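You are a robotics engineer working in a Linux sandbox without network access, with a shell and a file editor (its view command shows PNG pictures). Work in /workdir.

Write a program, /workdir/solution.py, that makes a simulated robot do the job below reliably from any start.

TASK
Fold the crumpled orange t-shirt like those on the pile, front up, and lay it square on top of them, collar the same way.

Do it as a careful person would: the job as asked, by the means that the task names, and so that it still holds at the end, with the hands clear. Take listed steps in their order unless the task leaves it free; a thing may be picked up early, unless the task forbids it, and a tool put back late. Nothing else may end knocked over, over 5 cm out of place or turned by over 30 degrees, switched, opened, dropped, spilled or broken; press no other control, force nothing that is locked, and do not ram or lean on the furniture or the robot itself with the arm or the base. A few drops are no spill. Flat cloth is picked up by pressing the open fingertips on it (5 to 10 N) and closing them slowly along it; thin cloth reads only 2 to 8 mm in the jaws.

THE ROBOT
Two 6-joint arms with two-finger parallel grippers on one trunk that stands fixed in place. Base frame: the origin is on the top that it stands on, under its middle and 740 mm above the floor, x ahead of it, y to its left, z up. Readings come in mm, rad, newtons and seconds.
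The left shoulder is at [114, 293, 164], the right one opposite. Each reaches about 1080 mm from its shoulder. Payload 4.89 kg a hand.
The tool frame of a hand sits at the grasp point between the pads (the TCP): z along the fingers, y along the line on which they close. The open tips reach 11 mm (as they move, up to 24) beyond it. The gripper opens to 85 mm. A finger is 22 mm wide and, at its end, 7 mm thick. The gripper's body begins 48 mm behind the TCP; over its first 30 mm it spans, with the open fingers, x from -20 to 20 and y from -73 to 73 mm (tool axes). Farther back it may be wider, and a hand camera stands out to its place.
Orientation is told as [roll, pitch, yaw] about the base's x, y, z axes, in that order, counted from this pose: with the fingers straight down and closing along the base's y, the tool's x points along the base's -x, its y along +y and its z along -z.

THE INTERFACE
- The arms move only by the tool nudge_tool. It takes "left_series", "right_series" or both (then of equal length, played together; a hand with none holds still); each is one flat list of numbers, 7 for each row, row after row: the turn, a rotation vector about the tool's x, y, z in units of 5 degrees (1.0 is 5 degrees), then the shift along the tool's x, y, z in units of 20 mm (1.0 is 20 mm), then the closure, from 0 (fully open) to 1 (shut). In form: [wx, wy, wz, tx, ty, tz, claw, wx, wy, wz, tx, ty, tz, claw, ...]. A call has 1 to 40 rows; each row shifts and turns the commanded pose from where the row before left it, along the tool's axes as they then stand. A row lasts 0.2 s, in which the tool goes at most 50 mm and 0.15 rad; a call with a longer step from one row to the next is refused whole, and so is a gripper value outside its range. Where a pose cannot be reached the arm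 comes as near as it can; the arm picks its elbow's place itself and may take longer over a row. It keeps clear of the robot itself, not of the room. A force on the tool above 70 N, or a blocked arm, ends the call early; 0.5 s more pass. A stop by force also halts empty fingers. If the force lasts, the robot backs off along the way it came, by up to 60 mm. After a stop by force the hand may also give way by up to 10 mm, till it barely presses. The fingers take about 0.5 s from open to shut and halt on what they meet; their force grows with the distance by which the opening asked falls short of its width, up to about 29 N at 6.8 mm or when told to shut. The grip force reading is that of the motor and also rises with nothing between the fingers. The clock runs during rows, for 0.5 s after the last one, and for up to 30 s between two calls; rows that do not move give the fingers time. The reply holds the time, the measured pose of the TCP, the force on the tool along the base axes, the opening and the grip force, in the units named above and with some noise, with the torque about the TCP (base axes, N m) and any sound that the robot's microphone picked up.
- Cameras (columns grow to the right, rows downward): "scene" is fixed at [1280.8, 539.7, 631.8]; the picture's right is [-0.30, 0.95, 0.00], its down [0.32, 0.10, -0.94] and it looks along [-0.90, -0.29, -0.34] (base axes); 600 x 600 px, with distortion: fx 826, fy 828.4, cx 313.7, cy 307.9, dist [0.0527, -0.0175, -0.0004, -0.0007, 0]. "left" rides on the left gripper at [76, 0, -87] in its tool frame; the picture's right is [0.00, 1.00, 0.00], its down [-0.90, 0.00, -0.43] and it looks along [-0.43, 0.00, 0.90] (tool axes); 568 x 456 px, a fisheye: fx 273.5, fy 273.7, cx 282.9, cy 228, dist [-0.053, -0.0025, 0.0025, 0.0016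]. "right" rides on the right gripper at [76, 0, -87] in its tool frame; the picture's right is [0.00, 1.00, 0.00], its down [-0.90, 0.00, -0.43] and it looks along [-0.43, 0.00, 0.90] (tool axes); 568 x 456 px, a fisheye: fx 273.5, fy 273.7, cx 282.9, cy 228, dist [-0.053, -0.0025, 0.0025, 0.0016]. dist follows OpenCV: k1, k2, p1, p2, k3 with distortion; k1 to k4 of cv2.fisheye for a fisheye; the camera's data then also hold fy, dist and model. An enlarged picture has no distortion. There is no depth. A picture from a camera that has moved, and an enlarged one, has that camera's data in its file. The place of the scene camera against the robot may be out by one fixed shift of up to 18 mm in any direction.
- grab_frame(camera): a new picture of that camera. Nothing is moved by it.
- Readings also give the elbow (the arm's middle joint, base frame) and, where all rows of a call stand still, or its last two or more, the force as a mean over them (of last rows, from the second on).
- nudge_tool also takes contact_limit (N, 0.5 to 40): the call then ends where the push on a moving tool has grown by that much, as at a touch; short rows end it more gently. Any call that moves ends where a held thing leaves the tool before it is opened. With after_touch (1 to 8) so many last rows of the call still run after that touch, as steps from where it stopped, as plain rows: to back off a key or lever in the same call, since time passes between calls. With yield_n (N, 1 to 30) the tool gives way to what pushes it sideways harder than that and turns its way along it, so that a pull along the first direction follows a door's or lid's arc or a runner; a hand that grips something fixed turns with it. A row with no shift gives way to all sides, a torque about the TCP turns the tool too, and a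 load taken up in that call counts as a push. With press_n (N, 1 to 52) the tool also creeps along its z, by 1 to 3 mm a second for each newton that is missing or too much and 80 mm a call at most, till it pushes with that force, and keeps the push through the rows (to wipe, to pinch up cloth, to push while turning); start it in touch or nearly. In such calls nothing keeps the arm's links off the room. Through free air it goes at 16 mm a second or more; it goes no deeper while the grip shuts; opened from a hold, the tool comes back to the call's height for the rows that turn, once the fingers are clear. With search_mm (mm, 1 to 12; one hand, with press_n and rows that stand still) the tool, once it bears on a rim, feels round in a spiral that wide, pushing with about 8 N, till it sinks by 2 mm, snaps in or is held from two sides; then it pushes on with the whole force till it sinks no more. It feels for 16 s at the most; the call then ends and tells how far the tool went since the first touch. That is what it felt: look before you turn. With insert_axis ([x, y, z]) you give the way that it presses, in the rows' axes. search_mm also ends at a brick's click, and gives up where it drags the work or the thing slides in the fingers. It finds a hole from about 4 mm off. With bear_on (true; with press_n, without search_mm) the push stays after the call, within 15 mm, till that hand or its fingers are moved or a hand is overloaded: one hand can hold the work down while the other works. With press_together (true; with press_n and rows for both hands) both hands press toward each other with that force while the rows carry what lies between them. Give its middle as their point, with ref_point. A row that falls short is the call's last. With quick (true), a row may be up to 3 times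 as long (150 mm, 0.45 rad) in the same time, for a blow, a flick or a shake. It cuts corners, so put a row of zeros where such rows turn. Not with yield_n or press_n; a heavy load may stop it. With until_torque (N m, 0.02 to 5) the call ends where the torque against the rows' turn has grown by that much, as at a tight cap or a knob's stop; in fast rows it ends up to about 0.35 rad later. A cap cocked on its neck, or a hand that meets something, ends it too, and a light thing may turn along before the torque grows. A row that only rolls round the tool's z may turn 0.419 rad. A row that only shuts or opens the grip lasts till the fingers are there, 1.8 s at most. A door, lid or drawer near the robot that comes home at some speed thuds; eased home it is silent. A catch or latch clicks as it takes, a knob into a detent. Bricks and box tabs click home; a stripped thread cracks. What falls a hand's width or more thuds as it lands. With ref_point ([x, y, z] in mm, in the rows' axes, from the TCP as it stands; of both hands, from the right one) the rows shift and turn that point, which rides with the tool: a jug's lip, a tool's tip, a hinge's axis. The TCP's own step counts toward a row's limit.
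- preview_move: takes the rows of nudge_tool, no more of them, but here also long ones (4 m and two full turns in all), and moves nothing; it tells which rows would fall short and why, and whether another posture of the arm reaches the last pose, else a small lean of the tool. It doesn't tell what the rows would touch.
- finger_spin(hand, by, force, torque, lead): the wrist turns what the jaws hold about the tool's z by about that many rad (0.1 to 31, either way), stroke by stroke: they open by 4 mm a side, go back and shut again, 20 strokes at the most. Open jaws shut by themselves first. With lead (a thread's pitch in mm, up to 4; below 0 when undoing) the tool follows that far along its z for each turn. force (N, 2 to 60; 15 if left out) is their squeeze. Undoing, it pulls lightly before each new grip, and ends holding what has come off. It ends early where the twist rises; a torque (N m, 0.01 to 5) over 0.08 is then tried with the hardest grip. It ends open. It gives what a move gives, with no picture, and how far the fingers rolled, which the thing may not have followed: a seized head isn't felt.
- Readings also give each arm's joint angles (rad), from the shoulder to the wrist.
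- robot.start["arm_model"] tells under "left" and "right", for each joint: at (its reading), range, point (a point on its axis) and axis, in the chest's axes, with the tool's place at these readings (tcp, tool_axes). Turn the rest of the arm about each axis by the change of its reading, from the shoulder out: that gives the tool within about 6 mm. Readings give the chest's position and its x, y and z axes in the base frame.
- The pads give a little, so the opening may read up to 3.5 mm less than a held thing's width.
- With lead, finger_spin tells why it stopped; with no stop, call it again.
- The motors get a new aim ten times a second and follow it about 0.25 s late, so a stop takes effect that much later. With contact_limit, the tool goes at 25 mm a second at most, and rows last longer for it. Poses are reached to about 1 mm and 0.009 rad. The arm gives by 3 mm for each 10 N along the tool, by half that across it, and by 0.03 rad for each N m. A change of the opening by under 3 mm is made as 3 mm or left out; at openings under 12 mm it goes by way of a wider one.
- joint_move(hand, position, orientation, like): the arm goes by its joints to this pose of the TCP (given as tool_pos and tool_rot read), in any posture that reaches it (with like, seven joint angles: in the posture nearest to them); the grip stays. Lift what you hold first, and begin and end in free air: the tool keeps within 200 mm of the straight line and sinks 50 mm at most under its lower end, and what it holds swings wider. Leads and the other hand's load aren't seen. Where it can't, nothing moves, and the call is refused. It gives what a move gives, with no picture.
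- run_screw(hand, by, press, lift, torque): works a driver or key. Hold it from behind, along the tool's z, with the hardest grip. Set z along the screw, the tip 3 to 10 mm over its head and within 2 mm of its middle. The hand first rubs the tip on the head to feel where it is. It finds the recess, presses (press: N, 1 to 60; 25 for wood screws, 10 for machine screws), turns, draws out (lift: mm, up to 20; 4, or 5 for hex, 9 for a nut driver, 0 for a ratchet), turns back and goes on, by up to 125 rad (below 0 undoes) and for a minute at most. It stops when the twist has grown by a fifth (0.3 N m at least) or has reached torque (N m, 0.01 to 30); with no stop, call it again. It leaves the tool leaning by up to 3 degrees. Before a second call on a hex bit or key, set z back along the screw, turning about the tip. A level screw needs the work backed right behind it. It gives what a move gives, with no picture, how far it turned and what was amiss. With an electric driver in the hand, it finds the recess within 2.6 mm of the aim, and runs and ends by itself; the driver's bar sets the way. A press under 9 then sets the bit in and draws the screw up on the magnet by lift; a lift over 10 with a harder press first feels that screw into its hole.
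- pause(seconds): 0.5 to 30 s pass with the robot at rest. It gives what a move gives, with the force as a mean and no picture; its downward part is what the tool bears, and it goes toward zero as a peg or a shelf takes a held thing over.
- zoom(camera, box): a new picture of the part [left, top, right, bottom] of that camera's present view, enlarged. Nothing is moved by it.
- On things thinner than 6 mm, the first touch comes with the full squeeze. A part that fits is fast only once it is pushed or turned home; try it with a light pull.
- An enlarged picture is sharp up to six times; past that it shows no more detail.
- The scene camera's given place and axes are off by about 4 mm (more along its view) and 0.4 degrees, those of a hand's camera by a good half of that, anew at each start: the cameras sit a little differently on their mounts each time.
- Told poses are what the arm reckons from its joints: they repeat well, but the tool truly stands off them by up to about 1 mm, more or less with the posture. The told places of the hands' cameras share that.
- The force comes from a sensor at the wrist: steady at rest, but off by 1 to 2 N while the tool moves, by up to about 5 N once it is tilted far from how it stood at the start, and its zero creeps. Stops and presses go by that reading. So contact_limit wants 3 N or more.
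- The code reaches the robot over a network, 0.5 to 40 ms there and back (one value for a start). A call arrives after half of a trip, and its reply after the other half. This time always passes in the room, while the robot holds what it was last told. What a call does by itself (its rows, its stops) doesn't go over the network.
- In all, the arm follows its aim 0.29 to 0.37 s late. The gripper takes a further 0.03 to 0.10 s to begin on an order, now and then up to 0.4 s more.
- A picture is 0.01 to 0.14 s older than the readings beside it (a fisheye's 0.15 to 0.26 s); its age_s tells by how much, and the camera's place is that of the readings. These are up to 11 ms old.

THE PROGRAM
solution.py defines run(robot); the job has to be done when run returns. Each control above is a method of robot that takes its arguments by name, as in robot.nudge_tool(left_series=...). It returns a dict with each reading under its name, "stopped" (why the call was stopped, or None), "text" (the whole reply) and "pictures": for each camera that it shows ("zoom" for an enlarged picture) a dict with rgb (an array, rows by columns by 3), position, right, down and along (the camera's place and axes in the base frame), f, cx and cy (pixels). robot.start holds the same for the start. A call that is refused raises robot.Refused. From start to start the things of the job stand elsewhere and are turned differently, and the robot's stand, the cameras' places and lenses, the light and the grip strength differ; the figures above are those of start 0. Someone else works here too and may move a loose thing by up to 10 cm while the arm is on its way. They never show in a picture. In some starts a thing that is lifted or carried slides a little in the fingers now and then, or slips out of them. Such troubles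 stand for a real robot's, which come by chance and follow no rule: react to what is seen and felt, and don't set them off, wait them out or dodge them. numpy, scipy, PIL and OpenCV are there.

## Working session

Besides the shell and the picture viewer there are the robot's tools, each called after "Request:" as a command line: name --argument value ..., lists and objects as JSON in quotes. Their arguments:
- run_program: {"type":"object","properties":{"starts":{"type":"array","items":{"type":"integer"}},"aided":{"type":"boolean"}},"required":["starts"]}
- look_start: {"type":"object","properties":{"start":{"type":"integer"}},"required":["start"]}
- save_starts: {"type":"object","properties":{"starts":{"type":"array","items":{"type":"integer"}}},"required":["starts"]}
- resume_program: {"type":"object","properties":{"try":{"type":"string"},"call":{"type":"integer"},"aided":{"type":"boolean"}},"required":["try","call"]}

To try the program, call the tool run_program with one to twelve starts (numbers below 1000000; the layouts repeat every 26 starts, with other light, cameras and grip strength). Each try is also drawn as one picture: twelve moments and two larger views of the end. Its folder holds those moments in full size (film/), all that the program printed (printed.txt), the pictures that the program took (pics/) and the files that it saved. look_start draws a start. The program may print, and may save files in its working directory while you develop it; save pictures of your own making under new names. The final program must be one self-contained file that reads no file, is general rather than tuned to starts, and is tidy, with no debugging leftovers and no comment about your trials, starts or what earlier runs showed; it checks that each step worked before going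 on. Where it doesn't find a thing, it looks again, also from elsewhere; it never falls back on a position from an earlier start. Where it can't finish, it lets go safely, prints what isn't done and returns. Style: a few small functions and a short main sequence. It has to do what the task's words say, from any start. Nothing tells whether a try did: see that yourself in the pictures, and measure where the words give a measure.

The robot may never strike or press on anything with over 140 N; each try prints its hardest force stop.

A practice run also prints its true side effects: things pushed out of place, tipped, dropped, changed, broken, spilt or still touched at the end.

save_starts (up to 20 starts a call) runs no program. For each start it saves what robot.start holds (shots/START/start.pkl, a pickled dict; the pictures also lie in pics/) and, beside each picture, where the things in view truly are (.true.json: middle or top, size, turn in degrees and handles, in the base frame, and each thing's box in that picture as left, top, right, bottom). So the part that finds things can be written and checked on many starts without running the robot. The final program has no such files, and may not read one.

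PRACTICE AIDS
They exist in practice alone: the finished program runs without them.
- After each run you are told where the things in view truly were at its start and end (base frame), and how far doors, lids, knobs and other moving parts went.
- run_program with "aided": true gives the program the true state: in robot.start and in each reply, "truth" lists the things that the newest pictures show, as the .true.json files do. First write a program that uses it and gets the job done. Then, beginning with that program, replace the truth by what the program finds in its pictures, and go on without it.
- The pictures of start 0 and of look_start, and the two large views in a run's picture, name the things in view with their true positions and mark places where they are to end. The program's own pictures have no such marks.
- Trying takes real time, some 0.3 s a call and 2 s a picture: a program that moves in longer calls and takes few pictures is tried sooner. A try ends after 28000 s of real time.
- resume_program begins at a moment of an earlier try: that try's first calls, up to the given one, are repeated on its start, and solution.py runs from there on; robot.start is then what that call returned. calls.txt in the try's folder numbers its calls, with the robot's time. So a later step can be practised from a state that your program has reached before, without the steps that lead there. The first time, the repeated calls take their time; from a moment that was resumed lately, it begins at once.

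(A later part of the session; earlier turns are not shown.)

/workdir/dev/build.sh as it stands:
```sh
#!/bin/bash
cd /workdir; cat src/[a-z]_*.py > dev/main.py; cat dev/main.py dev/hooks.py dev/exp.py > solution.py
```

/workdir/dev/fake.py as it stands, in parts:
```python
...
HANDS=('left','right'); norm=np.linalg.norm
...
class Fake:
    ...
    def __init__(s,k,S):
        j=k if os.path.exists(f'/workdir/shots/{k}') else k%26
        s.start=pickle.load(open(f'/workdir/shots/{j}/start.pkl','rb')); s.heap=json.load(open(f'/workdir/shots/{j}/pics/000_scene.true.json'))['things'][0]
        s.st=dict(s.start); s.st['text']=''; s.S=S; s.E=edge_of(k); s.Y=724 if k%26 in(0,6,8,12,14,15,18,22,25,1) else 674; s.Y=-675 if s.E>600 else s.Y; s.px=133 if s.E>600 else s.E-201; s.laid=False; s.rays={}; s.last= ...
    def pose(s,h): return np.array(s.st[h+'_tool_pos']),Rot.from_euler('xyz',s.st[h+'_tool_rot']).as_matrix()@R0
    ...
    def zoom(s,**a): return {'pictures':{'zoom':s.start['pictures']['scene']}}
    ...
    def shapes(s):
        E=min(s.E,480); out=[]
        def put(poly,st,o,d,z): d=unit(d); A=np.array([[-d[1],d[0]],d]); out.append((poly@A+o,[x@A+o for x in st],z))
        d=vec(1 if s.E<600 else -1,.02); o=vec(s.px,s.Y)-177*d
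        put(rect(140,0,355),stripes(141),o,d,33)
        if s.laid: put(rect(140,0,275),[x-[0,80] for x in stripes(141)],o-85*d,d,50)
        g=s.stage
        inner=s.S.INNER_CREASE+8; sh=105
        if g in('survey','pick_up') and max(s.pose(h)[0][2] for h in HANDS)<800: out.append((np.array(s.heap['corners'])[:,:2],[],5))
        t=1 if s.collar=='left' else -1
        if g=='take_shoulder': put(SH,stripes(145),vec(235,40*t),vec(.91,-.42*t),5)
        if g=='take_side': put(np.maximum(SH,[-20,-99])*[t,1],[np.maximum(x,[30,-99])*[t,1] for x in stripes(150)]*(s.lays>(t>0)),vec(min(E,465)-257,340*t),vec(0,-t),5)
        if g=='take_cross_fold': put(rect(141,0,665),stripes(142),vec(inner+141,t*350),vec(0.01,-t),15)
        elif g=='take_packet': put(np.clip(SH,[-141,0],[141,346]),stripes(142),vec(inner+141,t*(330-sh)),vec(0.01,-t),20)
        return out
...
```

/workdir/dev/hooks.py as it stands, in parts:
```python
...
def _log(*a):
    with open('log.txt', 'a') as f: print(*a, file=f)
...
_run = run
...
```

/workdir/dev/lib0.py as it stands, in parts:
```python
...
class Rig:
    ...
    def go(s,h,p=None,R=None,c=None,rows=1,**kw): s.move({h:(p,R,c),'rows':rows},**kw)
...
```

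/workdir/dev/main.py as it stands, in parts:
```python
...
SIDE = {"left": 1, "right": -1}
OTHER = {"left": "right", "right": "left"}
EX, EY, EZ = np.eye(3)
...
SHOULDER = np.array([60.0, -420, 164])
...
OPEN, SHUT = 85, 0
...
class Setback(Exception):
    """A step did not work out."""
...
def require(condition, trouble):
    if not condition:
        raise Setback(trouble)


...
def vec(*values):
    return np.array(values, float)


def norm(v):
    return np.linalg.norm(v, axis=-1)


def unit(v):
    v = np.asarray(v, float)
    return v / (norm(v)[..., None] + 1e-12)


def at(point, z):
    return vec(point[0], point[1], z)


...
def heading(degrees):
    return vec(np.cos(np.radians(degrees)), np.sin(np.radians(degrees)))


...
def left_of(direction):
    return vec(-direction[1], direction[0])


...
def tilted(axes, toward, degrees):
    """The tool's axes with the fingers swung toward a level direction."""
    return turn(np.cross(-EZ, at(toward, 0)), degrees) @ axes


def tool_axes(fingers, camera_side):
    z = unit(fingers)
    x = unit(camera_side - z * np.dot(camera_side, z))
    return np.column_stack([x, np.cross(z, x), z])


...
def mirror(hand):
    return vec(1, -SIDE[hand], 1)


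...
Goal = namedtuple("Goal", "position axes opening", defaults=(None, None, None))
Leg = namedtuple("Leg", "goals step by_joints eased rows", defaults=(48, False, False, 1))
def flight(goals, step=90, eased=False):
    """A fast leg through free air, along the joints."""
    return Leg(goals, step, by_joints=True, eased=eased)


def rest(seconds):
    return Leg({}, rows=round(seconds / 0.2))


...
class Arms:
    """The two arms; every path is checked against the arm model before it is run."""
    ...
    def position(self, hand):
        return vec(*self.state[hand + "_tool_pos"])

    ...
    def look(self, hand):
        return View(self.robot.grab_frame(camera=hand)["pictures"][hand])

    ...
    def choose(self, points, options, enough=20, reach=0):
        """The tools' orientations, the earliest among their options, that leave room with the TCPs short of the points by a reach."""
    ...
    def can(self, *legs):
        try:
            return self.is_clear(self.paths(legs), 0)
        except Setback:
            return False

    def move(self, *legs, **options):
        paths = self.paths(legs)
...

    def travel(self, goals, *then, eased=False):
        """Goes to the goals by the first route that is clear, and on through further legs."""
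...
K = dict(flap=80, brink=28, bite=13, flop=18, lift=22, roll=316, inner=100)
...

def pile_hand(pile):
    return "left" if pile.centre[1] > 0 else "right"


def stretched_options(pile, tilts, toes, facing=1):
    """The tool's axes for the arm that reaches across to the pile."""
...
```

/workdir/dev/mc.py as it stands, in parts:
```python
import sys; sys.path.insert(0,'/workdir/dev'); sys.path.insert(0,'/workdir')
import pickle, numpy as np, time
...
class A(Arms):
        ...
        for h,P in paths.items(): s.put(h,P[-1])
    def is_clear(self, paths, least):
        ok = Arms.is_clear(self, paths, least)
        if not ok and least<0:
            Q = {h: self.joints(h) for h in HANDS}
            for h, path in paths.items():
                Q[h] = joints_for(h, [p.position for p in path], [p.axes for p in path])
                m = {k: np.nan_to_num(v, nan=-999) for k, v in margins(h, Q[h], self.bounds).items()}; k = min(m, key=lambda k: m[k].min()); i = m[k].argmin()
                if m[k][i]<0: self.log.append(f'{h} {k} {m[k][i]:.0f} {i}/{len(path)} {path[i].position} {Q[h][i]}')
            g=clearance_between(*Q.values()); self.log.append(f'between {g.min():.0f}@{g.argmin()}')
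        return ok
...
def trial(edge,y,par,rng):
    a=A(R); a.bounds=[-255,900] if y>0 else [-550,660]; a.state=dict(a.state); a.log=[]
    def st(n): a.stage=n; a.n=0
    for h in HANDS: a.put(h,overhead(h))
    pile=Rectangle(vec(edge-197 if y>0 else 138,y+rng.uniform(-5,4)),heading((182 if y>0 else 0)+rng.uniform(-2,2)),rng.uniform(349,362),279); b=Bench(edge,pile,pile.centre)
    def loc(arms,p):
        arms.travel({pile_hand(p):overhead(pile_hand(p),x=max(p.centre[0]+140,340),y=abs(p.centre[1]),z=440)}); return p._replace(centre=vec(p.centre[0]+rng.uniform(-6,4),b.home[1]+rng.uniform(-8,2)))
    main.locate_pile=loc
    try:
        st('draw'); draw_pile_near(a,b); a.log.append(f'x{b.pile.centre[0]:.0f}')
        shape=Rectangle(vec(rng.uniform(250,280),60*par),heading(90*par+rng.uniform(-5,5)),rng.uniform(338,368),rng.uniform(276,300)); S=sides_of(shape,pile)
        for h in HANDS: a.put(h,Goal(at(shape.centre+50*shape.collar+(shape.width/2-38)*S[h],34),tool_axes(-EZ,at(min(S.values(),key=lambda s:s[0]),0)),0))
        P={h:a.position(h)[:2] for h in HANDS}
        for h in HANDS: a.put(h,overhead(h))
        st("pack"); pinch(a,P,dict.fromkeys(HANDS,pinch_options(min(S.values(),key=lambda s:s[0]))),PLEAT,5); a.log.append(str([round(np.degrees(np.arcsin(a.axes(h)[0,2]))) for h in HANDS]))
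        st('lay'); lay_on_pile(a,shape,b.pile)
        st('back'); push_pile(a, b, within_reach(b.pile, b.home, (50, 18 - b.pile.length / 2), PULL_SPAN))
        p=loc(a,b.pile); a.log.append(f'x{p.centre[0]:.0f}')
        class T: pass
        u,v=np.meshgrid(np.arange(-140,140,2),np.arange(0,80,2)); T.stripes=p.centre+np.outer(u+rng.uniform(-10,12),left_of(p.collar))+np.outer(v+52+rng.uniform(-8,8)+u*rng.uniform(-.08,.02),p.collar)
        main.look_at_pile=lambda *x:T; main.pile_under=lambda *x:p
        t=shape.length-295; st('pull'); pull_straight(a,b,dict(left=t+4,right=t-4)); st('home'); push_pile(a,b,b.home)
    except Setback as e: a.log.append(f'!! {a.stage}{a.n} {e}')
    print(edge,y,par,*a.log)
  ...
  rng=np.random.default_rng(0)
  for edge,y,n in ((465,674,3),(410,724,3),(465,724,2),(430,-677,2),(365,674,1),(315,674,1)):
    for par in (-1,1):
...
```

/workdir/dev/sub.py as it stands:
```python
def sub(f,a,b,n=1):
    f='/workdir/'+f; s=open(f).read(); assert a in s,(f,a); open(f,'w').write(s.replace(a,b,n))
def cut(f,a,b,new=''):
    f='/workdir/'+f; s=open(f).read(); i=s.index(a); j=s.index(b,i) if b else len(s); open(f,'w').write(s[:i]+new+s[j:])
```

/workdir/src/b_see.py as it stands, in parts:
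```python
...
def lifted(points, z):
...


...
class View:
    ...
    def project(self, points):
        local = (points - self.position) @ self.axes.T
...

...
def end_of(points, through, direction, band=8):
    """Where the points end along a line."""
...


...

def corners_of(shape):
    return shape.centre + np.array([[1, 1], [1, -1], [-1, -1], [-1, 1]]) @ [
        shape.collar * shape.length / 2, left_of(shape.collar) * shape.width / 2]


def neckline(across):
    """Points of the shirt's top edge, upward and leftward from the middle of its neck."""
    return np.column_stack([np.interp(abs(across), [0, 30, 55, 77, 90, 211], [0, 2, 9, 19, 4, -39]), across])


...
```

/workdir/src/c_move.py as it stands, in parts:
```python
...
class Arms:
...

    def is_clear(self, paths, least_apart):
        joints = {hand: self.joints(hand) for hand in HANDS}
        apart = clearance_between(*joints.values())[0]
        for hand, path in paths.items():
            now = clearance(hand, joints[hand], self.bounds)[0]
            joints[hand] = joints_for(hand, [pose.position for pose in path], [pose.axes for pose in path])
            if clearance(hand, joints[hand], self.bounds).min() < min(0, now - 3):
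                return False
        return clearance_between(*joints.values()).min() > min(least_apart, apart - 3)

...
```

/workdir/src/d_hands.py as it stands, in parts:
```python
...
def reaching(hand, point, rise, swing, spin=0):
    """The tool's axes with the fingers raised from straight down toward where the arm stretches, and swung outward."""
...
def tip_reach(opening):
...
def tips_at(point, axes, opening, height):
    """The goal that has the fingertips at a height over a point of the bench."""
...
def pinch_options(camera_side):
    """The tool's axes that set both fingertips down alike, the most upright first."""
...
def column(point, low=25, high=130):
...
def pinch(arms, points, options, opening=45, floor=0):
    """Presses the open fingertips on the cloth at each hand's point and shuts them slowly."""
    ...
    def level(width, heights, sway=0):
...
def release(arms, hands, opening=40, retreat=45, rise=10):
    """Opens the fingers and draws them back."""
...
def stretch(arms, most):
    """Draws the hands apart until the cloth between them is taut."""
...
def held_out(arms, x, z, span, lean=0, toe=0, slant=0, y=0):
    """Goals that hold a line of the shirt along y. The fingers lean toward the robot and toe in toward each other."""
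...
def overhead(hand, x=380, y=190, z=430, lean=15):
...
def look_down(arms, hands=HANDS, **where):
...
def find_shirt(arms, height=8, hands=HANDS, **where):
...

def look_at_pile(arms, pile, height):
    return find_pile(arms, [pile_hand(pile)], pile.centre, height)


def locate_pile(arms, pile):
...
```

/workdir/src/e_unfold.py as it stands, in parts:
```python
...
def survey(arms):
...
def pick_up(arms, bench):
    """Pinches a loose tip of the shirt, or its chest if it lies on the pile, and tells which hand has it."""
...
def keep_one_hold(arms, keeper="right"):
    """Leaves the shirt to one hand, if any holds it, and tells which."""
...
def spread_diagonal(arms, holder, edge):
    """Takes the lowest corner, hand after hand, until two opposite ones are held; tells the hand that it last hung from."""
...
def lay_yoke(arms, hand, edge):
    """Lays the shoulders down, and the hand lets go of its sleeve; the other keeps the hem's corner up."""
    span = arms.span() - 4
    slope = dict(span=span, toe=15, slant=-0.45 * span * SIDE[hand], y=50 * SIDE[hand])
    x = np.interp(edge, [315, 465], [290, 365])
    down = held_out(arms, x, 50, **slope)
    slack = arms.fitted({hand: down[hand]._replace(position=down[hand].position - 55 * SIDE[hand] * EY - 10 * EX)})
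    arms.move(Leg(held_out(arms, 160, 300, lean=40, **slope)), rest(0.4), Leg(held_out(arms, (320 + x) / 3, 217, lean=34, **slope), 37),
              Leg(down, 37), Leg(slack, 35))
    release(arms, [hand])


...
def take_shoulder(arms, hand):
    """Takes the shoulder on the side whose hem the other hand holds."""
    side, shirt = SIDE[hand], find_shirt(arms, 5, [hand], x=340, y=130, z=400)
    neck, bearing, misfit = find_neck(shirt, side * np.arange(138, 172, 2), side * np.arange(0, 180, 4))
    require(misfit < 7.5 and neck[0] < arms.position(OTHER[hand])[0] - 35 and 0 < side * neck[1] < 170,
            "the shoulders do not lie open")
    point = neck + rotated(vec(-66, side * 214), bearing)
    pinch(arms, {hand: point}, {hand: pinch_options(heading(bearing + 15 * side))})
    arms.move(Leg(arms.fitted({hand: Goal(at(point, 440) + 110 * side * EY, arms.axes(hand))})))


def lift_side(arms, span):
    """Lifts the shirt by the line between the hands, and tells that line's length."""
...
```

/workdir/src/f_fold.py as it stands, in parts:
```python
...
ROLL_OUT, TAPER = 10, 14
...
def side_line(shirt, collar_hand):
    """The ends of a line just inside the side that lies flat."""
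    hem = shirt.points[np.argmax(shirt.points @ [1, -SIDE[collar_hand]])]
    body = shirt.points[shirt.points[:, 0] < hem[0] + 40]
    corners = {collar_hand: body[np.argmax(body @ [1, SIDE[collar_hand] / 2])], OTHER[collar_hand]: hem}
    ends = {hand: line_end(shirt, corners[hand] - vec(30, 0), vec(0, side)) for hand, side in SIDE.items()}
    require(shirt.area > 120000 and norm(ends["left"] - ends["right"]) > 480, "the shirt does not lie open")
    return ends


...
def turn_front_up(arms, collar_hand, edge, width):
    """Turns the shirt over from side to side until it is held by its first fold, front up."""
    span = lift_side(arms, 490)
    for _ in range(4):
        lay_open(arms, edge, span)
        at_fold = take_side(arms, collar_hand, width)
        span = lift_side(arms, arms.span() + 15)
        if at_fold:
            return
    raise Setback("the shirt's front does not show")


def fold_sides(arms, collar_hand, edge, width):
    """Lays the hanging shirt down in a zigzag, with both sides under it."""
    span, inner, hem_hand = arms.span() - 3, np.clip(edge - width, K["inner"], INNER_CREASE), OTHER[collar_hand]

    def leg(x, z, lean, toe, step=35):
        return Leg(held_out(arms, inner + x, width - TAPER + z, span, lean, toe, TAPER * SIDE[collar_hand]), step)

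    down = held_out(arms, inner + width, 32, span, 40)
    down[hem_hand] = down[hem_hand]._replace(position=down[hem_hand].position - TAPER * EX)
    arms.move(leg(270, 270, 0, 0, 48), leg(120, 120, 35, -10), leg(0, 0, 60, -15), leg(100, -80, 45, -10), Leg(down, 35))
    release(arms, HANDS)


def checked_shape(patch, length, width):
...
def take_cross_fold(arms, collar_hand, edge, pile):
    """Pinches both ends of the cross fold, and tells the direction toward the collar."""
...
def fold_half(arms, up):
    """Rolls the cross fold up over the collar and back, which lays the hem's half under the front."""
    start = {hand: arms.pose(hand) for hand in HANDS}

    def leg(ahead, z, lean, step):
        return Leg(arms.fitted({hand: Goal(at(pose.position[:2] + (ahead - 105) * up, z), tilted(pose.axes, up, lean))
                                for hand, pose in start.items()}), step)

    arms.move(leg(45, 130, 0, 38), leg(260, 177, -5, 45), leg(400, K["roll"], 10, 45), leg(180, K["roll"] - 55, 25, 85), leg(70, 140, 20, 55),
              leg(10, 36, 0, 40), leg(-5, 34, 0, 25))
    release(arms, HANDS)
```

View /workdir/view/a.png

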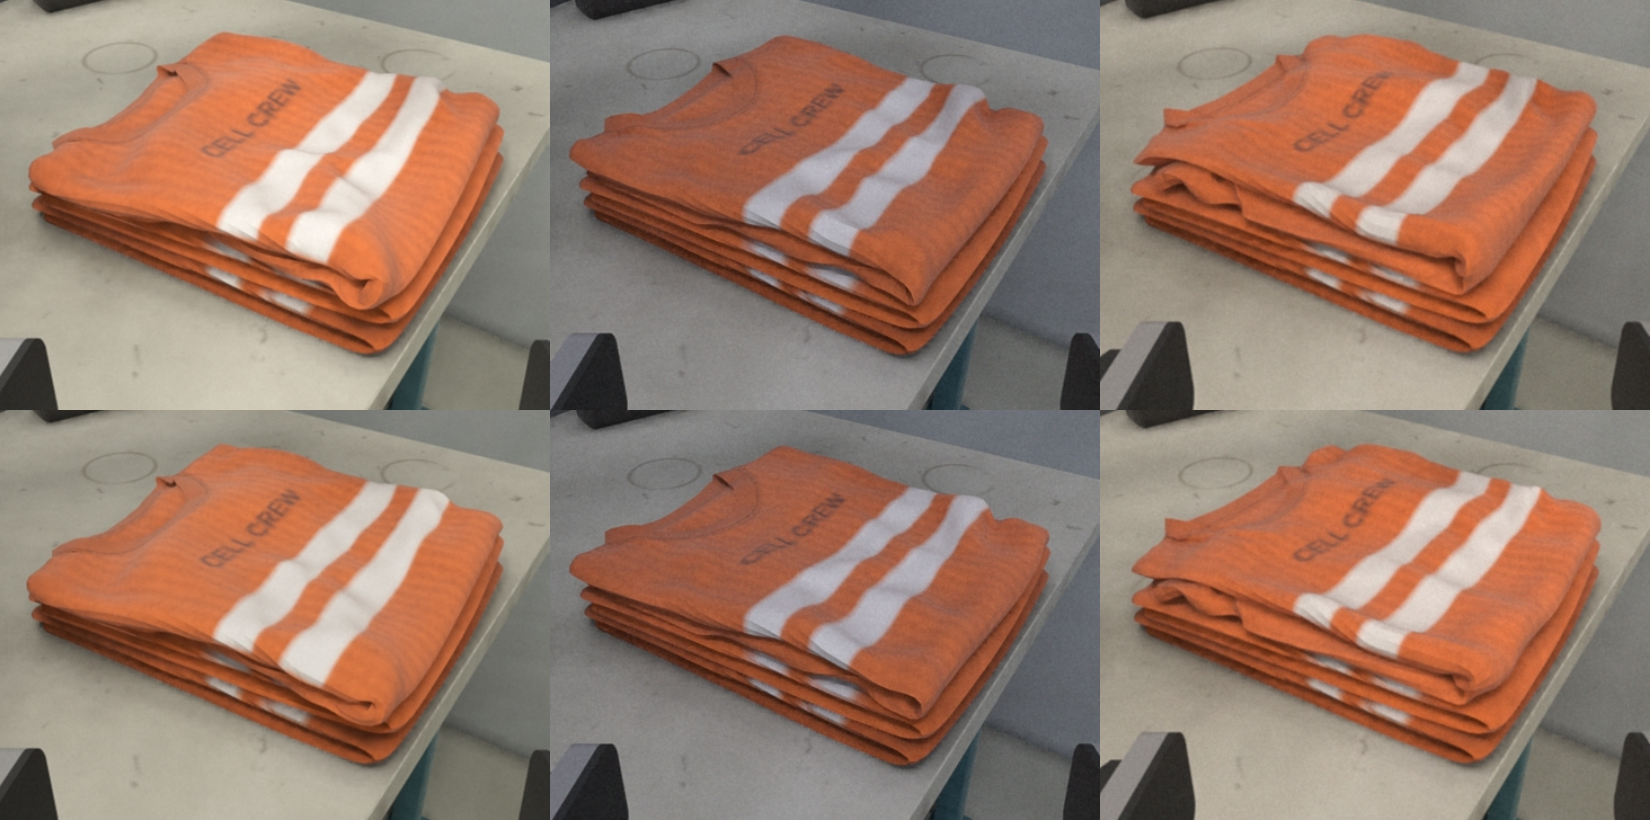

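```bash
cd /workdir; cp -r src old/src026; cat > src/g_stack.py <<'EOF'
# ---------------------------------------------------------------- stacking

PILE_HEIGHT = 39
STRIPES_MIDDLE, STRIPES_DEPTH = 256, 87
REACH = 1088
CARRY_SPAN, PULL_SPAN = 190, 232
# The folded shirt is carried by a pleat, with a flap left free at the collar, and let go near the pile's brink.
PLEAT, FLAP, BRINK = 84, 80, 28
# The cross fold is pinched a bite inside its crease, and flops on a little when it is let go.
BITE, FLOP = 13, 18


def sides_of(shape, pile):
    """For each hand, the direction toward the side of the folded shirt that it carries."""
    return {hand: side * np.sign(pile.collar[0]) * left_of(shape.collar) for hand, side in SIDE.items()}


def stretched_options(pile, tilts, toes, facing=1):
    """The tool's axes for the arm that reaches across to the pile."""
    ways = [heading(SIDE[pile_hand(pile)] * (90 + toe)) for toe in toes]
    return [tilted(tool_axes(-EZ, at(facing * way, 0)), way, tilt) for way in ways for tilt in tilts]


def reach_range(y, span):
    """The least and the most x at which the hands, a span apart, can work on a pile that lies at a y."""
    across = abs(y) - span / 2 - SHOULDER[1]
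    return np.interp(abs(y), [674, 724], [228, 208]), SHOULDER[0] + np.sqrt(max(0, REACH ** 2 - across ** 2))


def within_reach(pile, place, lines, span):
    """The nearest place for the pile where both hands reach the lines that far from its middle toward its collar."""
    x, y = place
    for offset in np.multiply(lines, pile.collar[0]):
        x = np.clip(x + offset, *reach_range(y, span)) - offset
    return vec(x, y)


def push_pile(arms, bench, place):
    """Slides the pile along its length to a place, with the sides of the open fingers."""
    pile, hand, across = bench.pile, pile_hand(bench.pile), left_of(bench.pile.collar)
    ahead, aside = [pile.collar, across] @ (place - pile.centre)
    if abs(ahead) < 22:
        return
    way = np.sign(ahead) * pile.collar
    course = way + np.clip(aside / abs(ahead), -0.14, 0.14) * across
    touch = pile.centre - (pile.length / 2 + 14) * course
    touch[1] = SIDE[hand] * max(abs(touch[1]), 677 if touch[0] < 150 else 0)
    start, end = touch - 45 * way, touch + abs(ahead) * course
    columns = [*map(column, np.linspace(start, end, 5))]
    first = arms.choose({hand: columns}, {hand: pinch_options(-way) + pinch_options(way)})[hand]
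    last = arms.choose({hand: columns[3:]}, {hand: pinch_options(unit(first[:2, 0]))})[hand]

    def tips(point, axes, height):
        return {hand: tips_at(point, axes, OPEN, height)}

    arms.travel(tips(start, first, 160), Leg(tips(start, first, 60)), Leg(tips(start, first, 4), 26),
                Leg(tips((start + end) / 2, first, 4), 18), Leg(tips(end, last, 4), 18),
                Leg(tips(end - 15 * way, last, 12)), Leg(tips(end - 15 * way, last, 150)))
    bench.pile = pile._replace(centre=pile.centre + abs(ahead) * course)


def draw_pile_near(arms, bench):
    """Slides the pile to where both hands reach its collar, as far as the bench bears it."""
    pile = bench.pile = locate_pile(arms, bench.pile)
    bench.home = pile.centre if bench.home is None else bench.home
    lines = FLOP - pile.length / 2, pile.length / 2 - BRINK
    place = within_reach(pile, vec(pile.centre[0], np.clip(pile.centre[1], -712, 712)), lines, CARRY_SPAN)
    place[0] = min(place[0], bench.edge - 76)
    push_pile(arms, bench, place)
    bench.pile = locate_pile(arms, bench.pile)
    require(abs(bench.pile.centre[0] - place[0]) < 35, "the pile did not slide")


@insistent
def take_packet(arms, pile):
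    """Pinches all layers at both sides of the chest; tells the shirt's rectangle and each side's length below the stripes."""
    packet = find_shirt(arms, 10)
    shape = checked_shape(packet, pile.length, pile.width)
    middle = shape.centre + (shape.length / 2 - FLAP - PLEAT / 2) * shape.collar
    sides, points, tails = sides_of(shape, pile), {}, {}
    for hand, side in sides.items():
        points[hand] = end_of(packet.points, middle, side) - (38 - 5 * side[0]) * side
        line = shape.centre + 110 * side
        stripes = packet.stripes[abs((packet.stripes - line) @ side) < 20]
        require(len(stripes) > 30, "the stripes do not run across the folded shirt")
        tails[hand] = (stripes.mean(0) - end_of(packet.points, line, -shape.collar)) @ shape.collar - STRIPES_DEPTH / 2
    inward = min(sides.values(), key=lambda side: side[0])
    pinch(arms, points, dict.fromkeys(HANDS, pinch_options(inward)), PLEAT, 5)
    return shape, tails


def carried(arms, pile, facing, span, middle, z, collar, pitch=0):
    """Goals that hold the folded shirt level. The fingers lean toward its collar, and toe in where an arm has to stretch."""
    sides, near = sides_of(pile._replace(collar=collar), pile), pile_hand(pile)
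    tips = {hand: at(middle + side * span / 2, z) for hand, side in sides.items()}
    upright, *leaning = pinch_options(facing * sides[near])
    options = dict.fromkeys(HANDS, [tilted(upright, collar, pitch + more) for more in (0, 15, -15, 30)] + [upright, *leaning])
    options[OTHER[near]] = options[near] + stretched_options(pile, [70], range(-10, 61, 2), facing)
    axes = arms.choose(tips, options, 14, tip_reach(SHUT))
    return {hand: Goal(tips[hand] - tip_reach(SHUT) * axes[hand][:, 2], axes[hand]) for hand in HANDS}


def let_go_over_pile(arms, pile):
    """Lets go, and brings the arm that reached across back to its own side."""
    release(arms, HANDS, 60, 20, 40)
    hand = OTHER[pile_hand(pile)]
    arms.travel({hand: overhead(hand, x=450, y=0)})


def lay_on_pile(arms, shape, pile):
    """Carries the hanging shirt over the pile and lays it down with its collar hanging over the pile's."""
    tips = [(arms.position(hand) + tip_reach(SHUT) * arms.axes(hand)[:, 2])[:2] for hand in HANDS]
    grip, span, drop = np.mean(tips, 0), norm(tips[0] - tips[1]) - 3, shape.length - FLAP - PLEAT
    last = pile.centre + (pile.length / 2 - BRINK) * pile.collar
    last[0] = max(last[0], reach_range(last[1], span)[0] - 20)
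    last += 5 * left_of(shape.collar)[0] * left_of(pile.collar) + 6 * sides_of(pile, pile)[pile_hand(pile)]
    hold = partial(carried, arms, pile, -np.sign(sides_of(shape, pile)[pile_hand(pile)][0]), span)

    def over_pile(short, z, step):
        return flight(hold(last - short * pile.collar, PILE_HEIGHT + z, pile.collar, 40 - short / 4), step)

    arms.move(Leg(hold(grip - 35 * shape.collar, 115, shape.collar), 35),
              Leg(hold(grip - 110 * shape.collar, drop + 70, shape.collar), 45),
              Leg(hold(vec(370, 0.15 * last[1]), drop + 100, unit(shape.collar + pile.collar)), 50),
              Leg(hold(vec(440, 0.45 * last[1]), drop + 100, pile.collar), 60),
              flight(hold(vec(420, 0.8 * last[1]), drop + 100, pile.collar), 60), over_pile(160, drop + 35, 35), rest(0.6))
    require(all(map(arms.holds, HANDS)), "the shirt slipped out of a hand")
    arms.move(over_pile(110, drop - 35, 35), over_pile(55, 115, 35), over_pile(20, 100, 30), over_pile(0, 88, 25),
              over_pile(0, 42, 25))
    let_go_over_pile(arms, pile)


def pile_under(top, pile):
    """The pile's rectangle, told from the end of it that still shows."""
    back, across = -pile.collar, left_of(pile.collar)
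    inside = end_of(top.points, pile.centre, back, 60) - 35 * back
    middle = (end_of(top.points, inside, across) + end_of(top.points, inside, -across)) / 2
    left, right = (end_of(top.points, middle + offset * across, back) for offset in (100, -100))
    collar = left_of(unit(right - left))
    found = pile._replace(centre=(left + right) / 2 + pile.length / 2 * collar, collar=collar)
    require(norm(found.centre - pile.centre) < 35 and collar @ pile.collar > 0.98, "the pile's end does not show")
    return found


def upper_stripes(stripes, pile):
    """Leaves out the stripes of the shirt below."""
    require(len(stripes) > 30, "the shirt's stripes do not show on the pile")
    return stripes[stripes @ pile.collar > (stripes @ pile.collar).max() - STRIPES_DEPTH - 30]


@insistent
def pull_straight(arms, pile, tails):
    """Draws the cross fold to the pile's end, which brings the collar up and takes out the pleat."""
    near, sides, back = pile_hand(pile), sides_of(pile, pile), -pile.collar
    stripes = upper_stripes(look_at_pile(arms, pile, PILE_HEIGHT + 6).stripes, pile)
    middle = pile.centre + np.percentile((stripes - pile.centre) @ sides[near], [2, 98]).mean() * sides[near]
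    starts = {hand: end_of(stripes, middle + PULL_SPAN / 2 * side, back) + (tails[hand] - BITE) * back
              for hand, side in sides.items()}
    ends = {hand: pile.centre + PULL_SPAN / 2 * side + (pile.length / 2 - FLOP) * back for hand, side in sides.items()}
    stretch_out = ends[OTHER[near]] - (SHOULDER * mirror(OTHER[near]))[:2]
    ends[OTHER[near]] -= max(norm(stretch_out) - REACH + 8, 0) * unit(stretch_out)
    options = {near: pinch_options(-sides[near]),
               OTHER[near]: stretched_options(pile, (50, 60, 70), sorted(range(-9, 61, 3), key=abs))}
    pinch(arms, starts, options, 50, PILE_HEIGHT + vec(*[4 if hand == near else 1 for hand in starts]))
    options[near] += [tilted(axes, -EX, lean) for axes in options[near] for lean in (20, 40, 55)]

    def leg(part, height, step):
        points = {hand: at(starts[hand] + part * (ends[hand] - starts[hand]), PILE_HEIGHT + height) for hand in HANDS}
        alike = {hand: sorted(options[hand], key=lambda axes: -np.sum(axes * arms.axes(hand))) for hand in HANDS}
        axes = arms.choose(points, alike, 10, tip_reach(SHUT))
        return Leg({hand: tips_at(points[hand], axes[hand], SHUT, points[hand][2]) for hand in HANDS}, step)

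    arms.move(leg(0.15, 22, 20), leg(0.5, 22, 20), leg(0.88, 22, 20), leg(1, 10, 12))
    let_go_over_pile(arms, pile)


def lies_square(arms, pile):
    """Tells whether the shirt's outline and stripes lie where the pile's do."""
    top = look_at_pile(arms, pile, PILE_HEIGHT + 14)
    frame = np.column_stack([pile.collar, left_of(pile.collar)])
    overhang = abs((top.outline - pile.centre) @ frame) - vec(pile.length, pile.width) / 2
    stripes = np.percentile((upper_stripes(top.stripes, pile) - pile.centre) @ frame, [1, 99], axis=0).mean(0)
    return max(overhang.max(), *abs(stripes - vec(pile.length / 2 - STRIPES_MIDDLE, 0))) < 24


def pat_smooth(arms, pile):
    """Presses the shoulders and the cross fold flat with the fingertips."""
    hand = pile_hand(pile)
    spots = np.array([[0.33, 0.34], [0.33, -0.34], [-0.42, -0.38], [-0.42, 0], [-0.42, 0.38]])
    spots = pile.centre + spots @ [pile.length * pile.collar, pile.width * left_of(pile.collar)]
    options = pinch_options(vec(-1, 0)) + pinch_options(vec(1, 0))
    axes = arms.choose({hand: [column(spot, 60) for spot in spots]}, {hand: options})[hand]

    def tips(spot, height):
        return {hand: tips_at(spot, axes, 40, PILE_HEIGHT + height)}

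    pats = [leg for spot in spots for leg in (Leg(tips(spot, 60)), Leg(tips(spot, 9), 26), rest(0.2), Leg(tips(spot, 60), 60))]
    arms.travel(tips(spots[0], 90), *pats)


def stack(arms, bench):
    draw_pile_near(arms, bench)
    shape, tails = take_packet(arms, bench.pile)
    lay_on_pile(arms, shape, bench.pile)
    push_pile(arms, bench, within_reach(bench.pile, bench.home, (50, FLOP - bench.pile.length / 2), PULL_SPAN))
    pile = bench.pile = pile_under(look_at_pile(arms, bench.pile, PILE_HEIGHT + 6), bench.pile)
    for _ in range(2):
        with suppress(Miss):
            pull_straight(arms, pile, tails)
        if lies_square(arms, pile):
            with suppress(Setback):
                pat_smooth(arms, pile)
            return
    raise Setback("the shirt does not lie square on the pile")


# ---------------------------------------------------------------- the job

ATTEMPTS, LAST_START = 8, 400


def fold_and_stack(arms, bench):
    width = bench.pile.width - ROLL_OUT
    collar_hand = spread_diagonal(arms, keep_one_hold(arms) or pick_up(arms, bench), bench.edge)
    lay_yoke(arms, collar_hand, bench.edge)
    take_shoulder(arms, collar_hand)
    turn_front_up(arms, collar_hand, bench.edge, width)
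    fold_sides(arms, collar_hand, bench.edge, width + 3)
    fold_half(arms, take_cross_fold(arms, collar_hand, bench.edge, bench.pile))
    stack(arms, bench)


def persevere(arms, bench):
    """Begins the folding anew after each setback, and tells whether it came to its end."""
    for _ in range(ATTEMPTS):
        try:
            fold_and_stack(arms, bench)
            return True
        except Setback as trouble:
            print("Setback:", trouble)
            if arms.state["time"] > LAST_START:
                break
    return False


def put_down(arms, hand):
    """Lifts the shirt clear of the bench's edge and lowers it onto the bench."""
    high, low = vec(220, SIDE[hand] * 100, 880), vec(190, SIDE[hand] * 40, 130)
    arms.travel({hand: Goal(high, reaching(hand, high, 80, 20))}, rest(1))
    arms.travel({hand: Goal(low, reaching(hand, low, 0, 20))})
    release(arms, [hand])


def clear_up(arms, bench):
    """Puts down what is still held, slides the pile back to where it lay, and takes the hands away."""
    hand = keep_one_hold(arms)
    if hand:
        put_down(arms, hand)
    if bench.home is not None:
        push_pile(arms, bench, bench.home)
        require(norm(look_at_pile(arms, bench.pile, PILE_HEIGHT).centre - bench.home) < 50, "the pile is not back in its place")


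def run(robot):
    arms, done = Arms(robot), False
    try:
        bench = survey(arms)
        done = persevere(arms, bench)
        clear_up(arms, bench)
    except Setback as trouble:
        print("Given up:", trouble)
        with suppress(Setback):
            arms.move(Leg(dict.fromkeys(HANDS, Goal(opening=OPEN)), rows=3))
    print("The shirt lies folded on the pile." if done else "Not done: the shirt does not lie neatly folded on the pile.")
EOF
python - <<'EOF'
import sys; sys.path.insert(0,'dev')
from sub import *
sub('src/d_hands.py','def look_at_pile','''def pile_hand(pile):
    return "left" if pile.centre[1] > 0 else "right"


def look_at_pile''')
sub('src/f_fold.py','K["inner"]','100')
sub('src/f_fold.py','ends["right"]) > 480','ends["right"]) > 430')
sub('src/f_fold.py','''    span = lift_side(arms, 490)
''','''    span = lift_side(arms, 440)
    require(span > 540, "the shirt's side is not held by its ends")
''')
sub('src/e_unfold.py','[0] - 35 and 0','[0] - 52 and 0')
sub('src/e_unfold.py','''    x = np.interp(edge, [315, 465], [290, 365])
    down = held_out(arms, x, 50, **slope)
''','''    near, far = np.interp(edge, [315, 365], [120, 160]), np.interp(edge, [315, 365, 465], [255, 315, 365])
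    down = held_out(arms, far, 50, **slope)
''')
sub('src/e_unfold.py','''    arms.move(Leg(held_out(arms, 160, 300, lean=40, **slope)), rest(0.4), Leg(held_out(arms, (320 + x) / 3, 217, lean=34, **slope), 37),
              Leg(down, 37), Leg(slack, 35))''','''    arms.move(Leg(held_out(arms, near, 300, lean=40, **slope)), rest(0.4),
              Leg(held_out(arms, (2 * near + far) / 3, 217, lean=34, **slope), 37), Leg(down, 37), Leg(slack, 35))''')
EOF
cat > dev/exp.py <<'EOF'
STAGES = 'survey pick_up spread_diagonal lay_yoke take_shoulder lay_open take_side fold_sides take_cross_fold fold_half take_packet lay_on_pile inspect draw_pile_near push_pile pull_straight lies_square clear_up pat_smooth put_down finish'.split()
TRACED = 'lowest_corner stretch side_line fold_line folded_shape bench_edge find_neck pile_under'.split()
FILM = ()
def corners_of(shape):
    return shape.centre + np.array([[1, 1], [1, -1], [-1, -1], [-1, 1]]) @ [shape.collar * shape.length / 2, left_of(shape.collar) * shape.width / 2]
def _zoom(arms, cam, v, pts):
    P = v.project(np.array(pts, float)); lo, hi = P.min(0), P.max(0); c, r = (lo + hi) / 2, (hi - lo).max() / 2
    size = np.array(v.rgb.shape[1::-1]) - 1; r = min(r, size.min() / 2); c = np.clip(c, r, size - r)
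    try: arms.robot.zoom(camera=cam, box=[int(x) for x in [*(c - r), *(c + r)]])
    except Exception as e: _log('zoom', e)
def inspect(arms, pile, scene=True):
    hand = pile_hand(pile)
    arms.travel({hand: overhead(hand, x=max(pile.centre[0] + 190, 380), y=abs(pile.centre[1]), z=400, lean=25)}, rest(0.4))
    _zoom(arms, hand, arms.look(hand), lifted(pile.centre + 1.15 * (corners_of(pile) - pile.centre), 50))
    box = lifted(pile.centre + 1.1 * (corners_of(pile) - pile.centre), 50)
    if scene:
        _zoom(arms, OTHER[hand], arms.look(OTHER[hand]), box)
def watch(arms, pile):
    other = OTHER[pile_hand(pile)]; s = -SIDE[other]
    for p in [(520, 330, 250), (450, 200, 300), (400, 150, 300), (400, 0, 300)][2 * (s < 0):]:
        p = vec(*p) * [1, s, 1]; d = unit(pile.centre - 40 * pile.collar - p[:2])
        axes = tilted(tool_axes(-EZ, at(d, 0)), d, 75)
        if arms.can(flight({other: Goal(p, axes, OPEN)})): arms.move(flight({other: Goal(p, axes, OPEN)})); break
    else: _log('no watch pose')
def finish(arms, bench):
    pile = bench.pile
    if bench.home is None: return
    watch(arms, pile); inspect(arms, pile); look_at_pile(arms, pile, 45)
    look_down(arms, [pile_hand(pile)], x=max(pile.centre[0] + 70, 250), y=abs(pile.centre[1]), z=400, lean=10)
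_clear = clear_up
def clear_up(arms, bench):
    try: _clear(arms, bench)
    finally: finish(arms, bench)
def fail_once(name):
    f = globals()[name]
    def g(*a, **k):
        globals()[name] = f; require(False, 'forced before ' + name)
    globals()[name] = g
FORCED = {}
def experiment(robot, k):
    global LAST_START
    LAST_START = 230
    if k in FORCED: fail_once(FORCED[k]); LAST_START = 280 if FORCED[k] == 'lies_square' else 230
    _run(robot)
EOF
python - <<'EOF'
import sys; sys.path.insert(0,'/workdir/dev')
from sub import *
cut('src/b_see.py','def corners_of','def neckline','')
sub('dev/mc.py',"pull_straight(a,b,dict(left=t+4,right=t-4));","b.pile=p; pull_straight(a,p,dict(left=t+4,right=t-4)); loc(a,p); st('pat'); pat_smooth(a,p);")
sub('dev/mc.py',"(315,674,1)","(315,724,1)")
sub('dev/fake.py',"22,25,1) else 674","22,25,1,4,5) else 674")
EOF
bash dev/build.sh; python dev/mc.py; python dev/fake.py 11 23 18 4 19 7 2>&1 | cut -c1-450
```

```text
465 674 -1 x378 [0, 0] lay1:6@5/12,17 x272
465 674 -1 x375 [0, 0] lay1:6@5/12,15 x278
465 674 -1 x377 pack0:1@4/10,48 [0, -10] lay1:7@5/12,15 x278
465 674 1 x372 [-10, 0] x279
465 674 1 x381 [0, 0] lay1:7@5/13,12 x280
465 674 1 x376 [0, 0] lay1:10@5/13,12 x273
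410 724 -1 x328 [0, 0] x254 pull0:1@9/13,5 pull1:1@1/6,13 pull2:7@1/13,14
410 724 -1 x334 [0, 0] lay1:-6@9/11,10 lay2:5@1/8,12 x251 pull0:0@11/14,21 pull1:7@1/6,18
410 724 -1 x336 [0, 0] x260 pull0:7@11/14,32
410 724 1 x337 [-10, 0] lay1:-9@11/13,9 lay2:3@1/8,11 x253
410 724 1 x330 pack0:4@4/10,51 [-10, 0] lay1:-19@10/12,8 lay2:-15@1/8,7 x250 pull0:-2@11/14,16 pull1:5@1/6,12
410 724 1 x330 [0, 0] lay1:-13@10/12,5 lay2:-8@1/9,13 x248 pull0:5@10/14,32
465 724 -1 x360 [0, 0] x241 pull0:0@11/14,28 pull1:7@1/6,25
465 724 -1 x364 [0, 0] x268
465 724 1 x357 [0, 0] lay1:5@9/11,11 x242 pull0:6@10/14,23
465 724 1 x363 [0, 0] right joint -6 27/31 [377.62 611.48 285.35] [ 1.08  1.37  0.13  2.71  1.28 -0.11] between -5@28 !! lay0 an arm has no room for a move
430 -677 -1 draw1:344@33/33,3 x333 [0, 0] x386 pull2:10@13/13,50 pull3:7@4/9,56
430 -677 -1 draw1:344@33/33,3 x337 [0, 0] x384 pull2:8@10/10,36 pull3:5@4/9,56
430 -677 1 x321 [0, 0] lay1:15@2/10,4 lay2:102@7/9,5 x386 pull2:7@13/13,48 pull3:4@4/9,56
430 -677 1 draw1:344@33/33,2 x329 [0, 0] x385 pull2:6@12/12,63 pull3:3@4/9,56
365 674 -1 left foot -1 20/28 [ 57.96 676.9   18.43] [-2.04 -0.25  2.78  2.56  1.65 -2.04] between 354@27 !! draw1 an arm has no room for a move
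365 674 1 left foot -2 20/28 [ 55.1  676.84  17.92] [-1.97 -0.21  2.78  2.64  1.73 -1.96] between 353@27 !! draw1 an arm has no room for a move
315 724 -1 x243 [0, 0] lay1:6@9/11,21 x243 pull0:-1@11/14,8 pull1:4@1/6,6
315 724 1 x237 [0, 0] lay1:7@10/12,12 x260
11 685 take_cross_fold END 96.2 NameError: name 'K' is not defined
23 685 take_cross_fold END 117.4 NameError: name 'K' is not defined
18 410 take_cross_fold END 96.8 NameError: name 'K' is not defined
Setback: an arm has no room for a move
Setback: an arm has no room for a move
Setback: an arm has no room for a move
Setback: an arm has no room for a move
Setback: an arm has no room for a move
Setback: an arm has no room for a move
Setback: an arm has no room for a move
Setback: an arm has no room for a move
Not done: the shirt does not lie neatly folded on the pile.
4 315 put_down END 216.6   !! an arm has no room for a move ('left', 'back', 19, '19/21', array([255. , 299.5, 402.3]), array([-0.5, -0.7,  1.8,  0.8,  1.3, -2.1])) ('right', 'foot', -7, '12/21', array([ 165. , -399.5,  217. ]), array([-0.2, -0.5,  2.3,  1.1,  2. , -1.7])) ('between', np.float64(223.516889916801))   !! an arm has no room for a move ('left', 'back', 19, '19/21', array([255. , 299.5, 402.3]), array([-0.5, -0.7,  1.8,  0.8,  1.3, -2
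19 365 take_cross_fold END 96.2 NameError: name 'K' is not defined
7 465 take_cross_fold END 95.8 NameError: name 'K' is not defined
```

```bash
cd /workdir; python - <<'EOF'
import sys; sys.path.insert(0,'/workdir/dev')
from sub import *
f='src/g_stack.py'
sub(f,"max(last[0], reach_range(last[1], span)[0] - 20)","max(last[0], NEAREST)")
sub(f,"REACH = 1088","NEAREST, REACH = 204, 1088")
cut(f,"    start, end = touch - 45","    bench.pile = pile._replace(centre=pile.centre + abs(ahead)","""    points = np.linspace(touch - 45 * way, touch + abs(ahead) * course, 5)
    options, axes = pinch_options(-way) + pinch_options(way), []
    for first in (0, 0, 1, 2, 3):
        axes.append(arms.choose({hand: [*map(column, points[first:])]}, {hand: options})[hand])
        options = pinch_options(unit(axes[0][:2, 0]))

    def tips(index, height, short=0):
        return {hand: tips_at(points[index] - short * way, axes[index], OPEN, height)}

    arms.travel(tips(0, 160), Leg(tips(0, 60)), *[Leg(tips(index, 4), 22) for index in range(5)],
                Leg(tips(4, 12, 15)), Leg(tips(4, 150, 15)))
""")
sub('src/f_fold.py','''    arms.move(leg(45, 130, 0, 38), leg(260, 177, -5, 45), leg(400, K["roll"], 10, 45), leg(180, K["roll"] - 55, 25, 85), leg(70, 140, 20, 55),
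              leg(10''','''    arms.move(leg(45, 130, 0, 38), leg(260, 177, -5, 45), leg(400, 316, 10, 45), leg(180, 261, 25, 85), leg(70, 140, 20, 55),
              leg(10''')
sub('src/e_unfold.py','[120, 160]','[136, 160]')
EOF
bash dev/build.sh; python dev/mc.py; python dev/fake.py 11 23 18 4 19 7 2>&1 | cut -c1-450
```

```text
465 674 -1 x378 [0, 0] lay1:6@5/12,17 x272
465 674 -1 x375 [0, 0] lay1:6@5/12,15 x278
465 674 -1 x377 pack0:1@4/10,48 [0, -10] lay1:7@5/12,15 x278
465 674 1 x372 [-10, 0] x279
465 674 1 x381 [0, 0] lay1:7@5/13,12 x280
465 674 1 x376 [0, 0] lay1:10@5/13,12 x273
410 724 -1 x328 [0, 0] x254 pull0:1@9/13,5 pull1:1@1/6,13 pull2:7@1/13,14
410 724 -1 x334 [0, 0] lay1:5@9/11,13 x251 pull0:0@11/14,21 pull1:7@1/6,18
410 724 -1 x336 [0, 0] x260 pull0:7@11/14,32
410 724 1 x337 [-10, 0] lay1:3@10/12,9 lay2:8@1/8,13 x253
410 724 1 x330 pack0:4@4/10,51 [-10, 0] lay1:-10@10/12,11 lay2:-8@1/8,11 x250 pull0:-2@11/14,16 pull1:5@1/6,12
410 724 1 x330 [0, 0] lay1:-4@9/11,5 lay2:7@1/8,7 x248 pull0:5@10/14,32
465 724 -1 x360 [0, 0] x241 pull0:0@11/14,28 pull1:7@1/6,25
465 724 -1 x364 [0, 0] x268
465 724 1 x357 [0, 0] lay1:5@9/11,11 x242 pull0:6@10/14,23
465 724 1 x363 [0, 0] right joint -6 27/31 [377.62 611.48 285.35] [ 1.08  1.37  0.13  2.71  1.28 -0.11] between -5@28 !! lay0 an arm has no room for a move
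430 -677 -1 x333 [0, 0] x386 pull2:10@13/13,50 pull3:7@4/9,56
430 -677 -1 x337 [0, 0] x384 pull2:8@10/10,36 pull3:5@4/9,56
430 -677 1 x321 [0, 0] lay1:15@2/10,4 lay2:102@7/9,5 x386 pull2:7@13/13,48 pull3:4@4/9,56
430 -677 1 x329 [0, 0] x385 pull2:6@12/12,63 pull3:3@4/9,56
365 674 -1 draw1:354@27/27,2 x286 pack0:2@4/10,56 [0, -10] x281
365 674 1 draw1:354@27/27,2 x284 [-10, 0] x287
315 724 -1 x241 [0, 0] x237 pull0:-3@11/14,20 pull1:5@1/6,17
315 724 1 x243 pack0:2@5/10,41 [0, 0] lay1:-1@10/12,8 lay2:4@1/8,13 x243
The shirt lies folded on the pile.
11 685 inspect END 187.4
The shirt lies folded on the pile.
23 685 inspect END 207.8
The shirt lies folded on the pile.
18 410 inspect END 187.2
Setback: the shoulders do not lie open
Setback: the shoulders do not lie open
Setback: the shoulders do not lie open
Setback: the shoulders do not lie open
Setback: the shoulders do not lie open
Setback: the shoulders do not lie open
Setback: the shoulders do not lie open
Not done: the shirt does not lie neatly folded on the pile.
4 315 put_down END 254.0   !! the shoulders do not lie open   !! the shoulders do not lie open   !! the shoulders do not lie open
The shirt lies folded on the pile.
19 365 inspect END 178.4
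The shirt lies folded on the pile.
7 465 inspect END 179.4
```

```bash
cd /workdir; python - <<'EOF'
import sys; sys.path.insert(0,'/workdir/dev')
from sub import *
f='src/c_move.py'
sub(f,"def is_clear(self, paths, least_apart):","def is_clear(self, paths, least):")
sub(f,"< min(0, now - 3)","< min(least / 3, now - 3)")
sub(f,"min(least_apart, apart - 3)","min(least, apart - 3)")
sub('dev/fake.py',"vec(235,40*t)","vec(235 if E>350 else 180,40*t)")
sub('dev/fake.py',"inner=s.S.INNER_CREASE+8","inner=np.clip(E-273,100,120)+8")
sub('dev/exp.py',"FORCED = {}","FORCED = {80: 'take_side', 85: 'draw_pile_near', 87: 'lies_square', 86: 'take_cross_fold'}")
EOF
bash dev/build.sh; python dev/fake.py 4 80 85 87 86 2>&1 | cut -c1-650
```

```text
The shirt lies folded on the pile.
4 315 inspect END 183.6
Setback: forced before take_side
The shirt lies folded on the pile.
80 465 inspect END 243.2   !! forced before take_side
Setback: forced before draw_pile_near
The shirt lies folded on the pile.
85 465 inspect END 277.6   !! forced before draw_pile_near
Setback: forced before lies_square
The shirt lies folded on the pile.
87 465 inspect END 335.8   !! forced before lies_square
Setback: forced before take_cross_fold
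The shirt lies folded on the pile.
86 410 inspect END 269.8   !! forced before take_cross_fold
```

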